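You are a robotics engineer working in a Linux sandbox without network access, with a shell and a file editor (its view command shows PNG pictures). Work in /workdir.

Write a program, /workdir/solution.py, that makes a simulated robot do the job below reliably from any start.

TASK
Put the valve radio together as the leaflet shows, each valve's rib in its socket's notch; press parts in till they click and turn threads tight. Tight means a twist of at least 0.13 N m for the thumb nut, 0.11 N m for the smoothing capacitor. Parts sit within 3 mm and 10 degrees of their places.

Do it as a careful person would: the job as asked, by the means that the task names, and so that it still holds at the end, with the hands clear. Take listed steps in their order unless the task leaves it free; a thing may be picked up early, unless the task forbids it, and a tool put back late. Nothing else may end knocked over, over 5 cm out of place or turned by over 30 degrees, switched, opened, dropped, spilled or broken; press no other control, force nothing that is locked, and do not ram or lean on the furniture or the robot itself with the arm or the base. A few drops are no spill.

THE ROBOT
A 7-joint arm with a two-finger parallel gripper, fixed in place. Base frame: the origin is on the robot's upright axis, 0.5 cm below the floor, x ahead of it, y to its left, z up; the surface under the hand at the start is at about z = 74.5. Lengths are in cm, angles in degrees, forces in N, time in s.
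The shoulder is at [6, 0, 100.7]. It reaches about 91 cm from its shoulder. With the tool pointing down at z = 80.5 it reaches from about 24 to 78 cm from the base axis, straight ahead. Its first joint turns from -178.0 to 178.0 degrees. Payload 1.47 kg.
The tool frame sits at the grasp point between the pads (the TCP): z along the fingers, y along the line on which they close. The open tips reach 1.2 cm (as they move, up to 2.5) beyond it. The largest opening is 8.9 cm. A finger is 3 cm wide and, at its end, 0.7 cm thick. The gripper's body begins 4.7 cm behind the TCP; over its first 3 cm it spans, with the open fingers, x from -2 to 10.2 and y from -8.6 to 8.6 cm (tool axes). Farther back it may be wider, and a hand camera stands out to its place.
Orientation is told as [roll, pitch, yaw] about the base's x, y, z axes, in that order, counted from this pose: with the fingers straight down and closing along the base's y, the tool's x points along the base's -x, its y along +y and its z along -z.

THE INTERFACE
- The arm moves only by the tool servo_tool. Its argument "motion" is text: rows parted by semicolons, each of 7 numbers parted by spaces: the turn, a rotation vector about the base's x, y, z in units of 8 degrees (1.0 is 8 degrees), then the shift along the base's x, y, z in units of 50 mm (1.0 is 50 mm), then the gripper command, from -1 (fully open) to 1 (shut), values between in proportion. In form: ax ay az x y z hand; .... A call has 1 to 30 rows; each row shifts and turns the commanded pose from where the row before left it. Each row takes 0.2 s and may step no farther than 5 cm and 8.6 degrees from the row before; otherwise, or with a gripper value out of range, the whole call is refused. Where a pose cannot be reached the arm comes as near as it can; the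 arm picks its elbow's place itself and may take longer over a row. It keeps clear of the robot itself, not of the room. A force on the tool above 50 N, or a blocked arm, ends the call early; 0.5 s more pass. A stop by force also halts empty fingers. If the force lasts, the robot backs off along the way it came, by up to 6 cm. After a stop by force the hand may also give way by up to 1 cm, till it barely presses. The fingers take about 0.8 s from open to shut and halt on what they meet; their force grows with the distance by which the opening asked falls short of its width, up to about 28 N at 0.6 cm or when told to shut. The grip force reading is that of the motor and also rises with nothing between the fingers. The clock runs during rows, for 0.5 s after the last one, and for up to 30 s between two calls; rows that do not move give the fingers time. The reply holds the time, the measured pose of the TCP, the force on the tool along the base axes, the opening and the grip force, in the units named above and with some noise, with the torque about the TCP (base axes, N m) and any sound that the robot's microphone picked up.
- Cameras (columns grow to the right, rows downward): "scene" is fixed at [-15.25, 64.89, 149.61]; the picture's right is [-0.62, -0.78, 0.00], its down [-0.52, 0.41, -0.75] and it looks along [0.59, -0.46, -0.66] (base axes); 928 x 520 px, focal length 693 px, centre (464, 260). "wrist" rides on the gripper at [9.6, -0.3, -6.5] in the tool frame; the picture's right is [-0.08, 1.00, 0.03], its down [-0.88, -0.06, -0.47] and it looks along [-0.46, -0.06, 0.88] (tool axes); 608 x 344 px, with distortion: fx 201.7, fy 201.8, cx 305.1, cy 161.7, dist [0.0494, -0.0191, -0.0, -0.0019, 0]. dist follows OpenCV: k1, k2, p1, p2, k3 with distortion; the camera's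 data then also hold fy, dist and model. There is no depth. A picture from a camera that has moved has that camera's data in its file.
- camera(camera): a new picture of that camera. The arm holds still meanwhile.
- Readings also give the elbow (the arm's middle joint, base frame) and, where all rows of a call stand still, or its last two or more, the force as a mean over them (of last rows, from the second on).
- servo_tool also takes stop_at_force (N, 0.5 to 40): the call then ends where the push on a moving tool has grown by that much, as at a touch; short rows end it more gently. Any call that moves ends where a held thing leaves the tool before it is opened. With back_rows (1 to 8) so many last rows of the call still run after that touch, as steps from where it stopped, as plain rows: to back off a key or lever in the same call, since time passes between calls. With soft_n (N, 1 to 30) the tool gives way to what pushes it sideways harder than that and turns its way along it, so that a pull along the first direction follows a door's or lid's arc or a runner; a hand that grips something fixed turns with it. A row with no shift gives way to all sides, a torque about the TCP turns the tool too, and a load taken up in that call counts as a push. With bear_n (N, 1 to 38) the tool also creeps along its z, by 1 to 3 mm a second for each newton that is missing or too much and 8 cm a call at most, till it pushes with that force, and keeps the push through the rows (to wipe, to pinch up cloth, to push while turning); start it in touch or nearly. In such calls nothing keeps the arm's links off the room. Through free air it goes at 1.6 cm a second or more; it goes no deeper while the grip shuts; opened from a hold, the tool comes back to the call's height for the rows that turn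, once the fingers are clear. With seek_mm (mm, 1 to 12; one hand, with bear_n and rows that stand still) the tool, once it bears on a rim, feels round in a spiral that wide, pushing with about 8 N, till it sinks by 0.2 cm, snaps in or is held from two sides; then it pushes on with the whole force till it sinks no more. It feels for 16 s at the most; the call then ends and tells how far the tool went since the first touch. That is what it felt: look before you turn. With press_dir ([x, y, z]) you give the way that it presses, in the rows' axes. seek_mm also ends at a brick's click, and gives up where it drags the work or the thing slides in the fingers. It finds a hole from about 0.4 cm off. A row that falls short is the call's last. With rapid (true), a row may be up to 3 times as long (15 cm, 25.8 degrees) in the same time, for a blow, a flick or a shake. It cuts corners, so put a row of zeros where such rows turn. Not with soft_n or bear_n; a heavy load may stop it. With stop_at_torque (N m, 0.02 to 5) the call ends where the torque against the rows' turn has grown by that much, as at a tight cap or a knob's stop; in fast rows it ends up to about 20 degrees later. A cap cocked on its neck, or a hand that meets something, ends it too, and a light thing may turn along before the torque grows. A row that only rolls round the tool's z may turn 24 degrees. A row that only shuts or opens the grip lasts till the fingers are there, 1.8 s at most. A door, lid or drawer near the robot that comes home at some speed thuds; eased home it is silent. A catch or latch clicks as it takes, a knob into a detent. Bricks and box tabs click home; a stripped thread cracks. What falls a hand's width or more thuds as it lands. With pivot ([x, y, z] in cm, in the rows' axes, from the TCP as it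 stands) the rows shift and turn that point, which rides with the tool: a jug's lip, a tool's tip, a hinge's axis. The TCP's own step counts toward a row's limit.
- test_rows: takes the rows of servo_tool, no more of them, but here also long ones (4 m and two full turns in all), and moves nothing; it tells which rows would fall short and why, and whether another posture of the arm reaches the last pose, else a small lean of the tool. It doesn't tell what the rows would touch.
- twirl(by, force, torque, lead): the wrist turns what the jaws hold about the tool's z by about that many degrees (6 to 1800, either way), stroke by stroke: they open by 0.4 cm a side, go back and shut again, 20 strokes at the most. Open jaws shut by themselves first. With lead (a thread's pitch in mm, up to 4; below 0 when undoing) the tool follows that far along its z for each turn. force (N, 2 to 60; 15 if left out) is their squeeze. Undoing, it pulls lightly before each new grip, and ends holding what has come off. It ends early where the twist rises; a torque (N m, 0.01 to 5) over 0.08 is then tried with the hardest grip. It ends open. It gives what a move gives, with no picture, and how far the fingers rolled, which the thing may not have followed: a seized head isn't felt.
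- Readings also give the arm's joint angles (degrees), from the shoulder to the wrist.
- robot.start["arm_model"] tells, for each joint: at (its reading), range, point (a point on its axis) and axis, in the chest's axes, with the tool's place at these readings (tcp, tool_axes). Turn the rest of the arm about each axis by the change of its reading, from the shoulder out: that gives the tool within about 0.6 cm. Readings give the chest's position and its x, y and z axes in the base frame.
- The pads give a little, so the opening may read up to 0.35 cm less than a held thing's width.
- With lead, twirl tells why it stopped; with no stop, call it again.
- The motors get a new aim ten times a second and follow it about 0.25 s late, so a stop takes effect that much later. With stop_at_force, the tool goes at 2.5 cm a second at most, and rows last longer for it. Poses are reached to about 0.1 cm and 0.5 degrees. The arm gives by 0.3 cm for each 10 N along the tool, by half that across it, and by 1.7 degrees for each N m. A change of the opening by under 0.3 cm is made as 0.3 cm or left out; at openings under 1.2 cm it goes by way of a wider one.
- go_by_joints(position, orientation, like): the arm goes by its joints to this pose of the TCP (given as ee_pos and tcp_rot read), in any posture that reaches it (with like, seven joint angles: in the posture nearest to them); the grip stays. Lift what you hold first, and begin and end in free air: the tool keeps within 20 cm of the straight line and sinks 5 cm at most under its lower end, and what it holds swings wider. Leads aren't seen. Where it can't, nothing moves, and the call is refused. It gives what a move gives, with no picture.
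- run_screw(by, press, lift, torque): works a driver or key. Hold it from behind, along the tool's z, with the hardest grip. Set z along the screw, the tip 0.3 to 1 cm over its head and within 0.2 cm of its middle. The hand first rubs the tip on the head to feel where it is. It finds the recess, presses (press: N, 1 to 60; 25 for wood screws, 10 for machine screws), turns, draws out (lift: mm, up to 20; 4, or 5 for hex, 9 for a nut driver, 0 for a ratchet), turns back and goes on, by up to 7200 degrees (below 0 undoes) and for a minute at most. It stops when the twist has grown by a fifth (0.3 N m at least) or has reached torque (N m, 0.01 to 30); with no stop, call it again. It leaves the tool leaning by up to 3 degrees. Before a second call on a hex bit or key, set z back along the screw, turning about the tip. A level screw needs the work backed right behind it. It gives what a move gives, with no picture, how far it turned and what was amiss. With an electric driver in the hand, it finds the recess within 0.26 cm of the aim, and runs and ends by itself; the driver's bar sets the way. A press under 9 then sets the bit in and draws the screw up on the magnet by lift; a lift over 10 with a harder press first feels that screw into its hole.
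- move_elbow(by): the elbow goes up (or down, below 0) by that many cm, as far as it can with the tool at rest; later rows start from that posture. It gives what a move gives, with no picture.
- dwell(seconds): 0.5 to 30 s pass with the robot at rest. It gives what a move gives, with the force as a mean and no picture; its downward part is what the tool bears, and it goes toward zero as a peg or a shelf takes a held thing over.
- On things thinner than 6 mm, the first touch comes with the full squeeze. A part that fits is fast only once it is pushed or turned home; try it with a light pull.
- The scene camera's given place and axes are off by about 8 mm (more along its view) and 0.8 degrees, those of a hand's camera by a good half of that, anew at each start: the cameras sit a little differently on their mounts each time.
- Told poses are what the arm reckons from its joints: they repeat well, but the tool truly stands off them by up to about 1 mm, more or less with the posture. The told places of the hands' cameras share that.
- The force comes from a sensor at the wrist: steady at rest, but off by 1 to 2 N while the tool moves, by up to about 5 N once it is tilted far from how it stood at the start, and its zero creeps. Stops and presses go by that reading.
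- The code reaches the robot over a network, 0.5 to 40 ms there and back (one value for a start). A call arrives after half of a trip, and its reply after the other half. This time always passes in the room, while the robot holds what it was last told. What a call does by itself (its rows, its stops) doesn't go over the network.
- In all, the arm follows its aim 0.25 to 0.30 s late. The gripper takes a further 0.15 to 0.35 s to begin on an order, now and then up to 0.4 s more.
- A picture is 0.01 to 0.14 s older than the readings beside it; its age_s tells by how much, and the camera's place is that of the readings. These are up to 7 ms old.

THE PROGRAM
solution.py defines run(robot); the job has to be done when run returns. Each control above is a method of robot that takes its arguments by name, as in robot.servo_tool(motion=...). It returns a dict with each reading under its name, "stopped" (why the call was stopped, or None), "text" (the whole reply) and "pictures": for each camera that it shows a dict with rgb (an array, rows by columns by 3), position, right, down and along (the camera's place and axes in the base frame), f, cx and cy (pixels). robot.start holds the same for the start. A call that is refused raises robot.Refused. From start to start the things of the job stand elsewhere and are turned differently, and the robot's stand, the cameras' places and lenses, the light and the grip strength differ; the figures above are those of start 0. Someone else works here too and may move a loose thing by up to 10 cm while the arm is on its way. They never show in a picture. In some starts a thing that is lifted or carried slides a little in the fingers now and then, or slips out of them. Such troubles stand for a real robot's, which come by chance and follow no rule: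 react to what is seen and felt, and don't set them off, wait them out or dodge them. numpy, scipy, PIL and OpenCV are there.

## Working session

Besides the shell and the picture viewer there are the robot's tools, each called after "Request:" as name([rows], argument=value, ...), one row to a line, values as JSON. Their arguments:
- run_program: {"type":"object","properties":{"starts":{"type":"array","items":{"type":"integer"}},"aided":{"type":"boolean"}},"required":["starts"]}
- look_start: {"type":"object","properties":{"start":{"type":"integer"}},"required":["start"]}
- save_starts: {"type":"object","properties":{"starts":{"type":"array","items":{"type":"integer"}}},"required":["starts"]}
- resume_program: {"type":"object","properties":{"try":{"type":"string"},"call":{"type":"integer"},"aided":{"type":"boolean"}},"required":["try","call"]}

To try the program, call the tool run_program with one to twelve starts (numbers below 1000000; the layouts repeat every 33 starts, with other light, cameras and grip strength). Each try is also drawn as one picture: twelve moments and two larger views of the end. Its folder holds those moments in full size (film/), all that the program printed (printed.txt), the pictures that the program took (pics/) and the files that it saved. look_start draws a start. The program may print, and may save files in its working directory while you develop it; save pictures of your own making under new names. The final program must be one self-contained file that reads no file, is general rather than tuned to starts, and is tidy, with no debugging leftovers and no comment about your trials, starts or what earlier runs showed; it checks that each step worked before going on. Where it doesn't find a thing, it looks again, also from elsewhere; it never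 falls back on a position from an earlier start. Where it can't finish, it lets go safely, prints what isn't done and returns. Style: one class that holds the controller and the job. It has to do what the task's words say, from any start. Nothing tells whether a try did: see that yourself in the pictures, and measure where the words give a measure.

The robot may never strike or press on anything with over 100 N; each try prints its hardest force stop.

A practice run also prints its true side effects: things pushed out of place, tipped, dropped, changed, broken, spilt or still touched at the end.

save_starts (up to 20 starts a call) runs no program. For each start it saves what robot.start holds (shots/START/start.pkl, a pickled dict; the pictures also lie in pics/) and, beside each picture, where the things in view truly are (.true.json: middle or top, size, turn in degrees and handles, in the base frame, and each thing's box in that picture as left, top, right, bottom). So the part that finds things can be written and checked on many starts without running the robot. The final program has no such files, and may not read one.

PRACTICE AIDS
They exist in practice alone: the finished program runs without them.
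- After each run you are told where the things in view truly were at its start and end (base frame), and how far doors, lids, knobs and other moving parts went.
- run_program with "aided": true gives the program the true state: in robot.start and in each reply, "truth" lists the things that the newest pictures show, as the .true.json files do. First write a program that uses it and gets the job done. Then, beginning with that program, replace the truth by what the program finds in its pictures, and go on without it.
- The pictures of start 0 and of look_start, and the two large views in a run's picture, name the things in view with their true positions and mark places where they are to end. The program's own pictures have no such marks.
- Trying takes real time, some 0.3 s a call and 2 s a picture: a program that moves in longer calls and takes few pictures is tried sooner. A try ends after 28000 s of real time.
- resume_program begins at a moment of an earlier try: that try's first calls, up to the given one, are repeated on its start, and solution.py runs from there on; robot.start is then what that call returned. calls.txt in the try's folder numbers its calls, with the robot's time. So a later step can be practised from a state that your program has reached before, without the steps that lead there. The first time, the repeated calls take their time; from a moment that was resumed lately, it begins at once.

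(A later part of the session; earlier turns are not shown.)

```bash
cd /workdir && cat src/c_vision.py src/d_find.py
```

```text
# ---------------------------------------------------------------- seeing

def project(lens, points):
    """The pixels of points given in the camera's frame."""
    k1, k2, p1, p2, k3 = lens.dist
    depth = np.maximum(points[..., 2], 1e-3)
    x, y = points[..., 0] / depth, points[..., 1] / depth
    r = x * x + y * y
    held = np.minimum(r, lens.rim)
    gain = 1 + held * (k1 + held * (k2 + held * k3))
    near = r <= lens.rim
    u = x * gain + near * (2 * p1 * x * y + p2 * (r + 2 * x * x))
    v = y * gain + near * (2 * p2 * x * y + p1 * (r + 2 * y * y))
    return np.stack([u, v], -1) * lens.focal + lens.centre


def lens_of(data):
    height, width = data["rgb"].shape[:2]
    lens = Record(focal=np.array([data["f"], data.get("fy", data["f"])]),
                  centre=np.array([data["cx"], data["cy"]]), size=np.array([width, height]),
                  dist=np.array(data.get("dist", np.zeros(5))))
    radius = np.linspace(0, 3, 300)
    bent = radius * np.polyval([*lens.dist[[4, 1, 0]], 1], radius ** 2)
    lens.rim = radius[np.cumprod(np.gradient(bent, radius) > 0.6) > 0][-1] ** 2
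    pixels = np.stack(np.meshgrid(np.arange(1.5, width, 4), np.arange(1.5, height, 4)), -1)
    flat = (pixels - lens.centre) / lens.focal
    flat = unit(flat) * np.interp(norm(flat), np.maximum.accumulate(bent), radius)[..., None]
    lens.rays = np.dstack([flat, np.ones(flat.shape[:2])])
    return lens


def in_frame(lens, points, border=2):
    pixels = project(lens, points)
    ahead = np.hypot(points[..., 0], points[..., 1]) < points[..., 2] * np.sqrt(lens.rim)
    return ahead & np.all((pixels >= border) & (pixels <= lens.size - 1 - border), -1)


def read(image, pixels):
    """The image's values at a two-dimensional array of pixels."""
    return cv2.remap(image, pixels.astype(np.float32), None, cv2.INTER_LINEAR,
                     borderMode=cv2.BORDER_REPLICATE)


def cone_hits(cones, origin, rays):
    x, y, r0, z0, r1, z1 = cones.T
    slope = (r1 - r0) / (z1 - z0)
    dx, dy, dz = rays.T[..., None]
    x, y, radius = origin[0] - x, origin[1] - y, r0 + slope * (origin[2] - z0)
    a = dx * dx + dy * dy - (slope * dz) ** 2
    b = x * dx + y * dy - radius * slope * dz
    with np.errstate(invalid="ignore", divide="ignore"):
        root = np.sqrt(b * b - a * (x * x + y * y - radius * radius))
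        depth = np.stack([-b - root, -b + root]) / a
        z = origin[2] + depth * dz
        return np.where((depth > 0) & ((z - z0) * (z - z1) <= 0), depth, np.inf).min(0)


def box_hits(boxes, origin, rays):
    enter, leave = 0.0, np.inf
    for axis in range(3):
        rate = 1 / (rays[:, axis, None] + 1e-12)
        middle, half = (boxes[:, axis] - origin[axis]) * rate, boxes[:, 3 + axis] * np.abs(rate)
        enter, leave = np.maximum(enter, middle - half), np.minimum(leave, middle + half)
    return np.where(enter < leave, enter, np.inf)


def cast(scene, rays):
    """Depth, paint and owner of what rays meet in a scene of (model, pose in the camera)."""
    depth = np.full(len(rays), np.inf)
    paint, owner = np.zeros(len(rays), int), np.full(len(rays), -1)
    for number, (model, pose) in enumerate(scene):
        back = inv(pose)
        origin, local = back[:3, 3], rays @ back[:3, :3].T
        hull = np.r_[model.middle, model.high - model.middle + 0.1][None]
        near = np.flatnonzero(box_hits(hull, origin, local)[:, 0] < depth)
        if len(near):
            hits = np.c_[cone_hits(model.cone, origin, local[near]),
                         box_hits(model.box, origin, local[near])]
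            paints = np.r_[model.cone_paint, model.box_paint]
            hits[:, paints == PAINT["glass"]] = np.inf
            front = hits.min(1) < depth[near]
            near, hits = near[front], hits[front]
            depth[near], owner[near] = hits.min(1), number
            paint[near] = paints[hits.argmin(1)]
    return depth, paint, owner


def outline(model, eye):
    """Points and tangents on a model's creases and on its silhouette from an eye point."""
    points, tangents = [model.points], [model.tangents]
    for x, y, r0, z0, r1, z1 in model.cone[np.abs(model.cone[:, 5] - model.cone[:, 3]) > 0.1]:
        away = np.hypot(eye[0] - x, eye[1] - y)
        radius = r0 + (r1 - r0) / (z1 - z0) * (eye[2] - z0)
        if abs(radius) < away:
            share = np.linspace(0, 1, int(np.hypot(r1 - r0, z1 - z0) / model.spacing) + 3)[1:-1]
            for side in (-1, 1):
                angle = np.arctan2(eye[1] - y, eye[0] - x) + side * np.arccos(radius / away)
                out = np.array([np.cos(angle), np.sin(angle), 0])
                a, b = out * r0 + (x, y, z0), out * r1 + (x, y, z1)
                points.append(a + share[:, None] * (b - a))
                tangents.append(np.tile(unit(b - a), (len(share), 1)))
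    return np.concatenate(points), np.concatenate(tangents)


def visible_edges(lens, model, pose, others, palette):
    """The model's edges that should show as a change of colour."""
    points, tangents = outline(model, inv(pose)[:3, 3])
    keep = in_frame(lens, apply(pose, points), 6)
    points, tangents = points[keep], tangents[keep] @ pose[:3, :3].T
    seen = apply(pose, points)
    pixel = unit(np.cross(seen, tangents)) * norm(seen)[:, None] / lens.focal[0]
    scene = [(model, pose)] + others
    sides = [cast(scene, seen + pixel * step) for step in (-0.06, 0.06)]
    nearest = np.minimum(sides[0][0], sides[1][0])
    before, after = sides[0][1], sides[1][1]
    keep = (np.abs(nearest - 1) * norm(seen) < 0.25) & (palette.trust[before, after] > 0)
    keep = np.flatnonzero(keep & (norm(np.cross(unit(seen), unit(tangents))) > 0.25))
    for step, paint in ((-1.2, before), (1.2, after)):
        keep = keep[cast(scene, seen[keep] + pixel[keep] * step)[1] == paint[keep]]
    seen = seen[keep]
    pixels = project(lens, seen)
    along = unit(project(lens, seen + 0.01 * tangents[keep]) - pixels)
    across = along[:, ::-1] * (1, -1)
    across *= np.sign(np.sum((project(lens, seen + pixel[keep]) - pixels) * across, 1))[:, None]
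    return Record(points=points[keep], pixels=pixels, along=along, across=across,
                  before=before[keep], after=after[keep])


def find_edges(image, edges, palette, reach):
    """Looks across each expected edge for its change of colour; notes where and how clear it is."""
    steps = np.arange(-reach - 2, reach + 2.1, 0.5)
    line = edges.pixels[:, None] + edges.across[:, None] * steps[:, None]
    colours = sum(read(image, line + edges.along[:, None] * side) for side in (-1, 0, 1)) / 3
    profile = np.einsum("nsc,nc->ns", colours, palette.change[edges.before, edges.after])
    slope = ndimage.gaussian_filter1d(profile, 1.6, axis=1, order=1, mode="nearest") * 2
    edges.trust = palette.trust[edges.before, edges.after]
    slope = np.where(edges.trust[:, None] < 1, np.abs(slope), slope)
    left, middle, right = slope[:, 3:-5], slope[:, 4:-4], slope[:, 5:-3]
    peaks = np.where((middle >= left) & (middle > right), np.clip(middle, 0, 0.25), 0)
    best = (np.arange(len(peaks)), (peaks * (1 - 0.5 * (steps[4:-4] / reach) ** 2)).argmax(1))
    bend = np.maximum(2 * middle[best] - left[best] - right[best], 1e-6)
    offset = steps[4:-4][best[1]] + np.clip(0.25 * (right[best] - left[best]) / bend, -0.3, 0.3)
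    edges.found = edges.pixels + edges.across * offset[:, None]
    edges.weight = np.clip((peaks[best] - 0.03) / 0.08, 0, 1)


def fit_edges(pictures, model, place, others, spread, palette, reaches=(6, 3, 2)):
    """Finds the numbers x for which place(x, picture) lays the model's edges on the pictures'.

    spread tells how far each number may stray from zero; others holds, for each picture, the
    things that may hide the model. Gives x, the share of edges found and the doubt left in x.
    """
    spread = np.asarray(spread, float)
    x = np.zeros(len(spread))
    for reach in reaches:
        views = []
        for picture, scene in zip(pictures, others):
            edges = visible_edges(picture.lens, model, place(x, picture), scene, palette)
            if len(edges.points):
                find_edges(picture.image, edges, palette, reach)
                views.append((picture, edges))
        if sum(len(edges.points) for _, edges in views) < 8:
            return Record(x=x, support=0.0, doubt=spread, views=views)
        trust = np.concatenate([edges.trust for _, edges in views])
        clarity = np.concatenate([edges.weight for _, edges in views]) * trust

        def misses(values):
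            return np.concatenate([
                np.sum((project(p.lens, apply(place(values, p), e.points)) - e.found) * e.across, 1)
                for p, e in views])

        miss = misses(x)
        slopes = np.array([misses(x + step) - miss for step in np.diag(spread * 1e-3)]).T * 1e3
        move = np.zeros(len(x))
        for width in np.geomspace(reach, max(0.6, reach / 4), 8):
            weight = clarity / (1 + ((miss + slopes @ move) / width) ** 2) ** 2
            stiffness = slopes.T @ (slopes * weight[:, None]) + np.eye(len(x))
            move = -np.linalg.solve(stiffness, slopes.T @ (weight * miss) + x / spread)
        x = x + move * spread
    support = np.sum(clarity / (1 + (misses(x) / 1.2) ** 4)) / (trust.sum() + 3)
    return Record(x=x, support=support, doubt=np.sqrt(np.diag(inv(stiffness))) * spread, views=views)


def palette_of(colours):
    """For each pair of paints, the mix of channels that tells them apart, and how well it does.

    Between paints that look alike, any step of brightness will do, but is trusted less.
    """
    shade = colours * np.diff(RANGES[:, 0]) * 0.28
    scatter = shade[:, :, None] * shade[:, None] + 8.0 ** 2 * np.eye(3) + 8.0 ** 2
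    step = colours[None] - colours[:, None]
    change = np.linalg.solve(scatter[None] + scatter[:, None], step[..., None])[..., 0]
    contrast = np.sqrt(np.sum(change * step, -1))
    change /= np.maximum(contrast, 1e-3)[..., None] ** 2
    change[contrast < 1.1] = 1 / 150
    trust = np.where(contrast < 1.1, 0.25, 1.0) * (1 - np.eye(len(colours)))
    exact = np.array([{"mixed": 0, "anode": 0.3}.get(paint, 1) for paint in PAINTS])
    trust *= np.outer(exact, exact)
    return Record(colours=colours, change=change, contrast=contrast * (trust > 0), trust=trust)


def sample(picture, image, points):
    """An image's values at points of the room, and whether the picture shows those points."""
    seen = apply(inv(picture.pose), points)
    pixels = project(picture.lens, seen)
    ahead = np.hypot(seen[..., 0], seen[..., 1]) < seen[..., 2] * np.sqrt(picture.lens.rim)
    return read(image, pixels), ahead & (read(picture.cover, pixels) < points[..., 2] + 1.5)


def plan_view(pictures, images, points, sharpness=8):
    """Blends the images at points of the room, favouring views from straight above."""
    total, weights = 0.0, 1e-12
    for picture, image in zip(pictures, images):
        values, shown = sample(picture, image, points)
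        weight = shown * unit(picture.pose[:3, 3] - points)[..., 2] ** sharpness
        total, weights = total + values.T * weight.T, weights + weight
    return np.ascontiguousarray((total / weights.T).T, np.float32), weights


def level_grid(middle, half, step, height):
    ticks = np.arange(-round(half / step), round(half / step) + 1) * step
    x, y = np.meshgrid(ticks + middle[0], ticks + middle[1])
    return np.stack([x, y, 0 * x + height], -1)


def tones(rgb):
    return np.log(np.float32(rgb) + 20) @ TONE_MIX


def commonest(colours):
    """The colour that most of the colours are near to."""
    colours = colours[::len(colours) // 600 + 1]
    shades = tones(colours) / (0.2, 0.03, 0.04)
    near = norm(shades[:, None] - shades) < 1
    return np.median(colours[near[near.sum(1).argmax()]], 0)


def spot_chassis(pictures, middle, table_height, palette):
    """The rough pose of the chassis, by its pattern from above, and how well that matches."""
    step = 0.5
    x, y = np.meshgrid(np.arange(-17.5, 17.6, step), np.arange(-9.5, 9.6, step))
    rays = np.c_[x.ravel(), y.ravel(), np.full(x.size, -200.0)]
    paints = cast([(MODELS["chassis"], shift(-204 * Z) @ grow(0.975))], rays)[1].reshape(x.shape)
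    pattern = cv2.GaussianBlur(tones(palette.colours[paints]), None, 1.2)
    grid = level_grid(middle, 90, step, table_height + DECK)
    plan = cv2.GaussianBlur(tones(plan_view(pictures, [p.image for p in pictures], grid)[0]), None, 1.2)
    plan, pattern = (image - cv2.GaussianBlur(image, None, 5) for image in (plan, pattern))
    grain = np.float32(np.indices(plan.shape).sum(0) % 2) * 0.04  # keeps blank areas from matching
    centre, found = len(grid) // 2, []
    for angle in range(0, 360, 4):
        spun = cv2.warpAffine(plan, cv2.getRotationMatrix2D((centre, centre), angle, 1), None) + grain
        _, score, _, corner = cv2.minMaxLoc(cv2.matchTemplate(spun, pattern, cv2.TM_CCOEFF_NORMED))
        offset = (np.array(corner) - centre) * step + (17.5, 9.5)
        found.append((score, shift([*middle[:2], table_height]) @ turn(Z, angle) @ shift([*offset, 0])))
    return max(found, key=lambda entry: entry[0])


def spot_leaflet(pictures, chassis):
    """The leaning sheet behind the chassis: the plane on which the pictures agree best."""
    u, v = np.meshgrid(np.arange(-60.0, 61), np.arange(1.0, 31))
    sheet = np.stack([u, v, 0 * u], -1)
    greys = [cv2.GaussianBlur(tones(picture.image)[..., 0], None, 1.5) for picture in pictures]

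    def judge(angle, gap):
        pose = chassis @ shift(gap * Y) @ turn(Z, angle) @ turn(X, 60)
        prints = []
        for picture, grey in zip(pictures, greys):
            values, shown = sample(picture, grey, apply(pose, sheet))
            prints.append(np.tanh(8 * (values - cv2.GaussianBlur(values, None, 2))) * shown)
        agreement = sum(a * b for a, b in itertools.combinations(prints, 2)).mean(0)
        agreement = ndimage.gaussian_filter1d(ndimage.uniform_filter1d(agreement, 43), 2)
        return agreement.max(), angle, gap, pose @ shift(u[0, agreement.argmax()] * X)

    def best(angles, gaps):
        return max(map(judge, *combos(angles, gaps)), key=lambda entry: entry[0])

    _, angle, gap, _ = best(range(-44, 45, 4), np.arange(12, 48, 1.2))
    score, _, _, pose = best(angle + np.arange(-4, 5), gap + np.arange(-1.2, 1.3, 0.3))
    return score, pose


def likeness_chart(table):
    """For each paint and each colour code, from 0 to 1: how well they suit each other."""
    shades = tones(combos(*[range(2, 256, 4)] * 3).T)

    def within(low, high):
        depth = np.minimum(shades - low, high - shades) / np.float32([0.3, 0.07, 0.1])
        return np.clip(depth + 0.5, 0, 1).prod(1)

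    bare = within(tones(table) - (0.5, 0.045, 0.06), tones(table) + (0.2, 0.045, 0.09))
    return np.float32([bare] + [within(*ranges.T) for ranges in RANGES[1:]])


def likeness(chart, paint, codes, ground=PAINT["table"]):
    return chart[paint, codes] * (1 - 0.85 * chart[ground, codes])


def colour_codes(colours):
    return np.int32(np.clip(colours / 4, 0, 63)) @ np.int32([4096, 64, 1])


def stencils(kind, pose, step, contrast):
    """For each telling paint of a resting part: its height, and its patch against its surround."""
    model = MODELS[kind]
    grid = level_grid((0, 0), norm(model.high - model.middle) + 1, step, -300)
    depth, paints, _ = cast([(model, shift(-300 * Z) @ pose)], grid.reshape(-1, 3))
    heights, paints = 300 * (1 - depth.reshape(grid.shape[:2])), paints.reshape(grid.shape[:2])
    for paint in np.unique(paints[(contrast[paints] > 0) & (paints > 0)]):
        patch = paints == paint
        away = ndimage.distance_transform_edt(~patch) * step
        ring = (away > 0.35) & (away < 1.1) & (paints != PAINT["mixed"])
        rim = patch & ~ndimage.binary_erosion(patch)
        weight = np.sqrt(patch.sum()) * np.clip(contrast[paint] - 1, 0.1, 1)
        yield paint, heights[rim].mean(), np.float32(patch / patch.sum() - ring / ring.sum()), weight


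def propose(kind, rest, layer, grid, allowed, contrast, count):
    """The likeliest poses of a part; layer(paint, height) gives that paint's likeness on the grid."""
    step = grid[0, 1, 0] - grid[0, 0, 0]
    parts = list(stencils(kind, rest, step, contrast))
    angles, apart = np.arange(0, 360, 4 if kind in LARGE else 15), 50
    if norm(rest[:2, 2]) < 0.1 and kind not in LARGE:
        angles, apart = np.arange(0, HANDLING[kind].repeat if len(MODELS[kind].box) else 1, 22.5), 10
    scores = np.zeros((len(angles),) + grid.shape[:2], np.float32)
    for paint, height, stencil, weight in parts:
        for score, angle in zip(scores, angles):
            spin = cv2.getRotationMatrix2D((len(stencil) // 2,) * 2, -float(angle), 1)
            match = cv2.filter2D(layer(paint, round(height / 0.7) * 0.7), -1,
                                 cv2.warpAffine(stencil, spin, None))
            score += np.log(np.maximum(match, 0) + 0.1) * weight / sum(part[3] for part in parts)
    scores = (np.exp(scores) - 0.1) * allowed
    for _ in range(count):
        _, row, column = np.unravel_index(scores.argmax(), scores.shape)
        near = norm(grid - grid[row, column]) < 2.5
        here, least = scores[:, near], max(0.1, 0.6 * scores.max())
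        for _ in range(4 if kind in ("plug", "clear") or apart < 50 else 2):
            way, at = np.unravel_index(here.argmax(), here.shape)
            if here[way, at] > least:
                yield here[way, at], shift(grid[near][at]) @ turn(Z, angles[way]) @ rest
            here[np.abs(wrap(angles - angles[way])) < apart] = 0
        scores[:, near] = 0


def colours_seen(pictures, model, pose, others):
    """The paints that a model and the table round it should show, and the colours seen there."""
    paints, colours = [], []
    across = np.linspace(-1.1, 1.1, 30) * norm(model.high - model.middle)
    for picture, scene in zip(pictures, others):
        seen = inv(picture.pose) @ pose
        rays = apply(seen, model.middle) + combos(across, across, [0]).T
        _, paint, owner = cast([(model, seen)] + scene, rays)
        keep = in_frame(picture.lens, rays) & (owner <= 0)
        paints.append(paint[keep])
        colours.append(read(picture.image, project(picture.lens, rays)[None])[0, keep])
    return np.concatenate(paints), np.concatenate(colours)


def agreement(paints, colours, chart):
    """How well the colours suit their paints; large and telling patches count most."""
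    total, weights = 0.0, 1e-6
    for paint in set(paints) - {PAINT[name] for name in PALE}:
        likes = likeness(chart, paint, colour_codes(colours[paints == paint]))
        total, weights = total + likes.mean() * len(likes) ** 0.5, weights + len(likes) ** 0.5
    return total / weights if total else 0.5
```

```bash
cd /workdir && cat src/e_arm.py src/f_motion.py
```

```text
# ---------------------------------------------------------------- the arm and its room

WIDEST = 8.9


def arm_of(start):
    model, chest = start["arm_model"], shift(start["chest position"])
    chest[:3, :3] = np.transpose(start["chest axes"])
    tool = shift(model["tcp"])
    tool[:3, :3] = Rotation.from_matrix(np.transpose(model["tool_axes"])).as_matrix()
    return Record(at=np.array(model["at"]), range=np.array(model["range"]), tool=chest @ tool,
                  points=apply(chest, model["point"]), axes=unit(model["axis"] @ chest[:3, :3].T))


def forward(arm, joints):
    """The tool's poses, and the joints' points and axes, for rows of joint angles."""
    steps = shift(arm.points) @ turn(arm.axes, joints - arm.at) @ shift(-arm.points)
    links = np.stack(list(itertools.accumulate(steps.swapaxes(0, 1), np.matmul)), 1)
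    points = (links[..., :3, :3] @ arm.points[..., None])[..., 0] + links[..., :3, 3]
    return links[:, -1] @ arm.tool, points, (links[..., :3, :3] @ arm.axes[..., None])[..., 0]


def inverse(arm, poses, joints=None):
    """Joint angles with a high elbow for the tool's poses, and which of them are reached."""
    if joints is None:
        wrist = poses[:, :3, 3] - 24.7 * poses[:, :3, 2] - arm.points[0]
        joints = np.tile([0, 0, 0, 110.0, 0, 70, 0], (len(poses), 1))
        joints[:, 0] = heading(wrist)
        joints[:, 1] = np.clip((norm(wrist[:, :2]) - 42) * 1.3, -40, 45)
        joints[:, 3] -= joints[:, 1]
        rest = inv(forward(arm, joints)[0]) @ poses
        joints[:, 6] = heading(np.c_[rest[:, 0, 0] + rest[:, 1, 1], rest[:, 1, 0] - rest[:, 0, 1]])
    joints = np.broadcast_to(joints, (len(poses), 7))
    ease = np.array([1, 1, 0.15, 1, 1, 1, 1])
    for _ in range(22):
        reached, points, axes = forward(arm, joints)
        error = np.c_[(poses - reached)[:, :3, 3] / 30, np.radians(turn_between(reached, poses))]
        rates = np.concatenate([np.cross(axes, reached[:, None, :3, 3] - points) / 30, axes], 2)
        rates *= ease[:, None]
        effort = np.linalg.solve(rates.swapaxes(1, 2) @ rates + 1e-3 * np.eye(6), error[..., None])
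        step = np.degrees(rates @ effort)[..., 0] * ease
        step /= np.maximum(1, np.abs(step).max(1, keepdims=True) / 20)
        joints = np.clip(joints + step, arm.range[:, 0] + 4, arm.range[:, 1] - 4)
    return joints, (norm(error) < 2e-3) & (joints[:, 3] > 32) & (np.abs(joints[:, 6]) < 169)


def strain(joints):
    """How awkward postures are: near a joint's stop, stretched, folded or with a straight wrist."""
    elbow, twist, wrist, roll = joints[:, 3], np.abs(joints[:, 4]), joints[:, 5], np.abs(joints[:, 6])
    excess = [(50 - elbow) / 15, (elbow - 150) / 15, (twist - 110) / 30, (20 - wrist) / 30,
              (roll - 145) / 15, (-30 - joints[:, 1]) / 10]
    return np.clip(excess, 0, 2).sum(0)


def arm_balls(arm, joints):
    """Balls that cover the forearm and the wrist."""
    _, points, axes = forward(arm, joints)
    wrist, flange = points[:, 5], points[:, 6]
    balls = [(wrist - axes[:, 4] * back, 6.8) for back in (5, 11, 18, 26, 34)]
    balls += [(wrist + axes[:, 5] * side, 5.5) for side in (-4, 4)]
    balls += [(flange + axes[:, 6] * out, size) for out, size in ((-9.7, 5.5), (-5.7, 5), (-1.5, 4.6))]
    return np.stack([centre for centre, _ in balls], 1), np.array([size for _, size in balls])


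def tip(width):
    """How far the finger tips reach beyond the TCP at an opening."""
    return np.sqrt(5.5 ** 2 - (width / 2 - 0.9) ** 2) - 3.0


def hand_balls(width, eye):
    """Balls (x, y, z, radius) in the tool's frame that cover the hand and its camera."""
    finger = [(x, 0.35, -z, 0.36) for x in (-1.2, -0.4, 0.4, 1.2) for z in (0.3, 1.1, 1.9, 2.7)]
    finger += [(x * side, *ball) for side in (-1, 1) for x, ball in
               ((0.8, (0.7, -3.7, 0.75)), (0.8, (1.3, -4.8, 1.0)), (0.5, (2.6, -6.1, 1.3)))]
    half = [ball + (0, width / 2, tip(width), 0) for ball in np.array(finger)]
    half += [(0, 0.3 * width + 4, tip(width) - 8.3, 1.8), (0, 2.2, -6.8, 2.2), (0, 2.8, -9.5, 3)]
    case = eye + (0.6, 0, -1)
    half += [(-4.4, 0.8, z, 1.5) for z in (-8.8, -10.5, -12.2)] + [(0, 3.3, -6.6, 1.9)]
    middle = [(0, 0, -6.8, 2.2), (0, 0, -10.5, 3.6), (0, 0, -13, 4.4), (0, -5.3, -17, 1.3)]
    middle += [(*case, 2.9)]
    middle += [(*(case + ((3.5, 0, -14) - case) * share), 1.6) for share in (0.35, 0.6, 0.85)]
    return np.concatenate([half, np.array(half) * (1, -1, 1, 1), middle])


def hand_model(width):
    """The fingers and the palm, a little too large, as they hide things from the camera."""
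    pieces, end = brick("mixed", 5, 12, -14, -4.6), tip(width)
    for side in (-1, 1):
        pieces += brick("mixed", 3.4, 1.4, end - 3.2, end + 0.2, (0, side * (width / 2 + 0.55)))
        pieces += brick("mixed", 3.6, 2.4, end - 5, end - 2.8, (0, side * (width / 2 + 1.05)))
        pieces += brick("mixed", 3.6, 4.6, -9, end - 4.4, (0, side * (width / 2 + 1.9)))
    return solid(pieces, 1)


def box_gap(offsets, half):
    out = np.abs(offsets) - half
    return norm(np.maximum(out, 0)) + np.minimum(out.max(-1), 0)


def gap_to(model, points, sizes):
    """The room between balls, given in a model's frame, and that model."""
    gaps = box_gap(points - model.middle, model.high - model.middle) - sizes
    near = gaps < 2.5
    if near.any():
        close = points[near][:, None]
        x, y, r0, z0, r1, z1 = model.cone[model.cone[:, 5] - model.cone[:, 3] > 0.05].T
        round_ = np.stack([np.hypot(close[..., 0] - x, close[..., 1] - y),
                           close[..., 2] - (z0 + z1) / 2], -1)
        pieces = np.c_[box_gap(close - model.box[:, :3], model.box[:, 3:]),
                       box_gap(round_, np.c_[np.maximum(r0, r1), (z1 - z0) / 2])]
        gaps[near] = np.minimum(pieces.min(1) - np.broadcast_to(sizes, near.shape)[near], 2.5)
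    return gaps


# ---------------------------------------------------------------- the job

class RadioBuilder:
    """Holds the controller and the job. A step that goes wrong raises RuntimeError."""

    def __init__(self, robot):
        self.robot, self.state = robot, robot.start
        self.arm = arm_of(robot.start)
        self.shoulder = self.arm.points[0]
        self.lens = lens_of(robot.start["pictures"]["wrist"])
        self.eye_told = inv(self.tool) @ self.camera_pose(robot.start["pictures"]["wrist"])
        self.eye_fix = np.eye(4)
        self.gain = np.ones(3, np.float32)
        self.palette = palette_of(COLOURS)
        self.table, self.scale, self.unknown_height = 74.5, 0.975, 30.0
        self.things, self.held, self.width = [], None, WIDEST
        self.aim, self.sounds = self.tool, ""
        self.setbacks, self.dice = 0, np.random.default_rng(0)
        self.lost, self.doubts = None, []

    # ---- readings

    @property
    def tool(self):
        pose = shift(self.state["ee_pos"])
        pose[:3, :3] = Rotation.from_euler("xyz", self.state["tcp_rot"], degrees=True).as_matrix()
        return pose @ DOWN

    @property
    def joints(self):
        return np.array(self.state["joint angles"], float)

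    @property
    def eye(self):
        return self.eye_told @ self.eye_fix

    @staticmethod
    def camera_pose(data):
        pose = shift(data["position"])
        pose[:3, :3] = np.c_[data["right"], data["down"], data["along"]]
        return pose

    # ---- planning

    def room(self, points, sizes, ignore=(), slack=0.0):
        """The least room that rows of balls have; the table may be nearer by the slack."""
        gaps = points[..., 2] - sizes - self.table - self.unknown_height + slack
        low, high = points.min((0, 1)) - 10, points.max((0, 1)) + 10
        for thing in self.things:
            model = MODELS[thing.kind]
            middle = apply(thing.pose, model.middle * self.scale)
            far = norm(middle - np.clip(middle, low, high)) > norm(model.high - model.middle)
            if not (far or thing is self.held or any(thing is other for other in ignore)):
                local = apply(inv(thing.pose @ grow(self.scale)), points)
                gaps = np.minimum(gaps, gap_to(model, local, sizes / self.scale) * self.scale)
        return gaps.min(1)

    def hand_room(self, poses, width=None, ignore=(), slack=0.0):
        """The room round the hand at poses; all but the fingers' ends are given some to spare."""
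        balls = hand_balls(self.width if width is None else width, self.eye[:3, 3])
        points = balls[:, :3] @ poses[:, :3, :3].swapaxes(1, 2) + poses[:, None, :3, 3]
        sizes = balls[:, 3] + 0.3 * (balls[:, 3] > 1.2)
        column = norm(points[..., :2] - self.shoulder[:2]) - sizes
        column -= np.where(points[..., 2] > self.shoulder[2] - 12, 14, 8)
        return np.minimum(self.room(points, sizes, ignore, slack), column.min(1))

    def load_room(self, poses, slack):
        if self.held is None:
            return np.full(len(poses), np.inf)
        points = MODELS[self.held.kind].points
        points = apply(self.held.grip, points[::len(points) // 70 + 1] * self.scale)
        points = points @ poses[:, :3, :3].swapaxes(1, 2) + poses[:, None, :3, 3]
        return self.room(points, 0.0, slack=slack)

    def arm_room(self, joints):
        return self.room(*arm_balls(self.arm, joints)) - 1.0

    def body_room(self, poses, joints, slack=0.0):
        return np.min([self.hand_room(poses, slack=slack), self.load_room(poses, slack),
                       self.arm_room(joints)], 0)

    def choose(self, poses, costs, room_of, need, wish=1.5, back=0.0, spare_roll=0.0):
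        """The cheapest of the tool's poses that has room and is within reach, or None.

        The arm must also be able to draw back from it, and to roll on, by as much as is asked.
        After setbacks the choice is varied, so that what failed is not simply done again.
        """
        costs = costs + 0.4 * self.setbacks * self.dice.random(len(costs))
        best, order = None, np.argsort(costs)
        for first in range(0, len(order), 150):
            batch = order[first:first + 150]
            if costs[batch[0]] >= (best.cost if best else np.inf):
                break
            room = room_of(poses[batch])
            batch, room = batch[room > need], room[room > need]
            if not len(batch):
                continue
            joints, reached = inverse(self.arm, poses[batch])
            if back:
                reached &= inverse(self.arm, poses[batch] @ shift(-back * Z), joints)[1]
            reached &= (self.arm_room(joints) > 0.5) & (joints[:, 6] + spare_roll < 165)
            total = costs[batch] + strain(joints) + np.abs(joints - self.joints).max(1) / 300
            total += np.where(reached, 2 * np.clip((wish - room) / (wish - need), 0, 1) ** 2, np.inf)
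            at = total.argmin()
            if total[at] < (best.cost if best else np.inf):
                best = Record(index=batch[at], pose=poses[batch[at]], joints=joints[at], cost=total[at])
        return best

    # ---- moving

    def command(self, control, **arguments):
        """Runs one of the robot's controls; tells why it was stopped, if it was."""
        try:
            self.state = getattr(self.robot, control)(**arguments)
        except self.robot.Refused as refusal:
            raise RuntimeError(f"{control} was refused: {refusal}") from refusal
        self.aim = self.tool
        self.sounds += str(self.state.get("heard") or "")
        return self.state["stopped"]

    def run_rows(self, rows, jaw=None, **options):
        """Sends rows of turn (degrees) and shift (cm); tells why they stopped, if they did."""
        jaw = (1.0 if self.held else 1 - 2 * self.width / WIDEST) if jaw is None else jaw
        aim = self.aim
        for first in range(0, len(rows), 30):
            text = "; ".join(" ".join(f"{value:.5f}" for value in (*row[:3] / 8, *row[3:] / 5, jaw))
                             for row in rows[first:first + 30])
            if self.command("servo_tool", motion=text, **options):
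                return self.state["stopped"]
        for row in rows:
            aim = shift(row[3:]) @ turned(aim, row[:3])
        # Rows count from the commanded pose, round which the readings scatter.
        if distance(aim, self.tool) < 0.2 and norm(turn_between(aim, self.tool)) < 1:
            self.aim = blend(aim, self.tool, 0.3)
        return None

    def stay(self, count=1, **options):
        return self.run_rows([np.zeros(6)] * count, **options)

    def rows_through(self, goals, step=4.0, swing=8.0):
        rows = []
        for a, b in zip([self.aim] + goals, goals):
            whole = np.r_[turn_between(a, b), (b - a)[:3, 3]]
            count = int(max(norm(whole[:3]) / swing, norm(whole[3:]) / step)) + 1
            rows += [whole / count] * count
        return rows

    def glide(self, *goals, step=4.0):
        """Moves in straight lines through free air."""
        if self.run_rows(self.rows_through(list(goals), step)):
            raise RuntimeError(f"a move was stopped: {self.state['stopped']}")
        if distance(goals[-1], self.tool) > 1.0 or norm(turn_between(goals[-1], self.tool)) > 4:
            raise RuntimeError("a move fell short")

    def lack_of_room(self, joints):
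        """How much room a way through these postures lacks. Away from its ends it is to pass
        over whatever may stand on the table."""
        poses = forward(self.arm, joints)[0]
        room = self.body_room(poses, joints)
        need = np.min([room[end] - 0.25 + distance(poses, poses[end]) / 12 for end in (0, -1)], 0)
        lack = (np.minimum(need, 1.8) - room).max()
        abroad = np.min([norm((poses - poses[end])[:, :2, 3]) for end in (0, -1)], 0) > 9
        if abroad.any() and lack < 1:
            slack = min(0.0, self.unknown_height - 7)
            return max(lack, -self.body_room(poses[abroad], joints[abroad], slack).min())
        return lack

    def raised(self, pose, height):
        """The pose lifted till the hand and its load are that high over the table."""
        lowest = (apply(pose, hand_balls(self.width, self.eye[:3, 3])[:, :3])[:, 2] - 1.5).min()
        if self.held:
            points = apply(pose @ self.held.grip, MODELS[self.held.kind].points * self.scale)
            lowest = min(lowest, points[:, 2].min())
        rise = max(0.0, self.table + height - lowest)
        out = (pose[:3, 3] - 24.7 * pose[:3, 2] - self.shoulder) * (1, 1, 0)
        return shift(rise * (Z - 0.3 * (norm(out) > 62) * unit(out))) @ pose

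    def lifts(self, pose, joints):
        """Postures, from low to high, by way of which the arm can come to a pose or leave it."""
        poses = np.array([pose @ shift(-6 * Z), *(self.raised(pose, up) for up in (9, 14, 20, 28))])
        postures, reached = inverse(self.arm, poses, joints)
        reared = [joints - (0, angle, 0, 0, 0, 0, 0) for angle in (10, 22, 40)
                  if joints[1] - angle > -40]
        return [joints, *postures[reached], *reared, np.r_[joints[0], 0, 0, 95, joints[4:]]]

    def swing(self, a, b):
        """Goes from one posture to another, in parts if the tool would swing wide or sag."""
        poses = forward(self.arm, np.linspace(a, b, int(norm(a - b) / 12) + 3))[0]
        places = poses[:, :3, 3]
        if np.abs(a - b).max() < 0.5:
            return
        if self.held:
            self.glide(*poses[1:])
        elif (norm(places - np.linspace(places[0], places[-1], len(places))).max() > 13
              or places[:, 2].min() < places[[0, -1], 2].min() - 3):
            self.swing(a, (a + b) / 2)
            self.swing((a + b) / 2, b)
        else:
            angles = Rotation.from_matrix((poses[-1] @ DOWN)[:3, :3]).as_euler("xyz", degrees=True)
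            try:
                self.command("go_by_joints", position=places[-1].tolist(),
                             orientation=angles.tolist(), like=b.tolist())
            except RuntimeError:
                self.glide(*poses[1:])
            if self.state["stopped"]:
                raise RuntimeError(f"a move was stopped: {self.state['stopped']}")
        if np.abs(self.joints - b)[3:].max() > 15: log("POSTURE", b, self.joints)  #dev

    def level_ways(self, goal, joints):
        """Ways, from low to high, that rise, go across and come down: their poses and postures."""
        shares = np.linspace(0, 1, int(norm(joints - self.joints) / 12) + 2)
        swung = forward(self.arm, np.linspace(self.joints, joints, len(shares)))[0]
        for height, bulge in itertools.product((0, 8, 11, 14, 17), (0, 1)):
            a, b = self.raised(self.tool, height), self.raised(goal, height)
            bow = (swung - np.linspace(swung[0], swung[-1], len(shares)))[:, :3, 3] * (1, 1, 0)
            across = swung.copy()
            across[:, :3, 3] = np.linspace(a, b, len(shares))[:, :3, 3] + bulge * bow
            poses = np.array([self.tool, a, *across[1:-1], b, goal])
            seeds = self.joints + np.outer([0, *shares, 1], joints - self.joints)
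            postures, reached = inverse(self.arm, poses, seeds)
            if reached[1:].all() and np.abs(postures - seeds).max() < 40:
                yield list(poses[1:]), postures

    def joint_ways(self, goal, joints):
        """Ways, the shortest first, from posture to posture."""
        routes = np.array([(self.joints, a, b, joints) for a, b in itertools.product(
            self.lifts(self.tool, self.joints), self.lifts(goal, joints))])
        for route in routes[np.argsort(norm(np.diff(routes, axis=1)).sum(1))]:
            yield None, route

    def travel(self, goal, joints):
        """Takes the tool to a pose in free air, in about that posture. A load is carried low."""
        joints = inverse(self.arm, goal[None], joints)[0][0]
        ways, change, best = self.joint_ways(goal, joints), np.abs(joints - self.joints), (1.0,)
        if self.held or (change.max() < 75 and change[2] < 15):
            ways = itertools.chain(self.level_ways(goal, joints), ways)
        for poses, route in ways:
            lack = self.lack_of_room(np.concatenate([np.linspace(a, b, int(norm(a - b) / 3) + 2)
                                                     for a, b in zip(route, route[1:])]))
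            best = (lack, poses, route) if lack < best[0] else best
            if lack < 0:
                break
        if len(best) == 1:
            raise RuntimeError("there is no free way for the arm")
        if best[0] > 0: log("TIGHT WAY", best[0])  #dev
        _, poses, route = best
        if poses:
            self.glide(*poses)
        else:
            for a, b in zip(route, route[1:]):
                self.swing(a, b)

    # ---- looking

    def snap(self):
        """A picture of the hand camera, with a mask of what the fingers leave open."""
        data = self.robot.camera(camera="wrist")["pictures"]["wrist"]
        picture = Record(lens=self.lens, rgb=data["rgb"], told=self.camera_pose(data),
                         hand=hand_model(self.state["opening"]))
        return self.develop(picture)

    def develop(self, picture):
        """Applies the camera's mount and colour cast, and notes how high what hides the table is."""
        picture.pose, picture.image = picture.told @ self.eye_fix, picture.rgb * self.gain
        scene = [(picture.hand, inv(self.eye))] + [self.shown(picture, thing) for thing in self.things
                                                   if thing.kind in ("chassis", "leaflet")]
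        rays = self.lens.rays.reshape(-1, 3)
        depth, _, owner = cast(scene, rays)
        heights = apply(picture.pose, rays * np.minimum(depth, 999)[:, None])[:, 2]
        cover = np.float32(np.select([owner < 0, owner == 0], [0, 9999], heights))
        cover = cv2.resize(cover.reshape(self.lens.rays.shape[:2]), self.lens.size)
        picture.cover = np.pad(cover[2:-2, 2:-2], 2, constant_values=9999)
        return picture

    def shown(self, picture, thing):
        return MODELS[thing.kind], inv(picture.pose) @ thing.pose @ grow(self.scale)

    def look_at(self, target, away, bearing=0.0, slant=0.0, spin=None):
        """Takes a picture from about that distance, bearing and slant off the upright."""
        more, swerve, tilt, roll = combos((0, 3, 7, 12), (0, -18, 18, -36, 36),
                                          (0, -18, 18, -36, 36), range(0, 360, 30))
        cameras = (shift(target) @ turn(Z, bearing) @ turn(Y, slant + tilt) @ turn(X, swerve)
                   @ shift((away + more)[:, None] * Z) @ turn(Z, roll) @ DOWN @ turn(X, -5))
        poses = cameras @ inv(self.eye)
        costs = more / 5 + np.hypot(swerve, tilt) / 20 + (lean(-poses[:, :3, 2]) / 60) ** 2
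        if spin is not None:
            costs += np.abs(wrap(heading(poses[:, :3, 0]) - spin)) / 60
        choice = self.choose(poses, costs, self.hand_room, 1.5, 2.4)
        if choice is None:
            raise RuntimeError("no place to look from")
        self.travel(choice.pose, choice.joints)
        self.stay()
        return self.snap()

    def around(self, picture, thing):
        """What may hide a thing in a picture, or lie behind it."""
        others = [other for other in self.things if other is not thing and other is not self.held
                  and norm((other.pose - thing.pose)[:3, 3]) < 32]
        scene = [self.shown(picture, other) for other in others]
        if self.held and self.held is not thing:
            scene.append((MODELS[self.held.kind], inv(self.eye) @ self.held.grip @ grow(self.scale)))
        return scene + [(picture.hand, inv(self.eye))]
```

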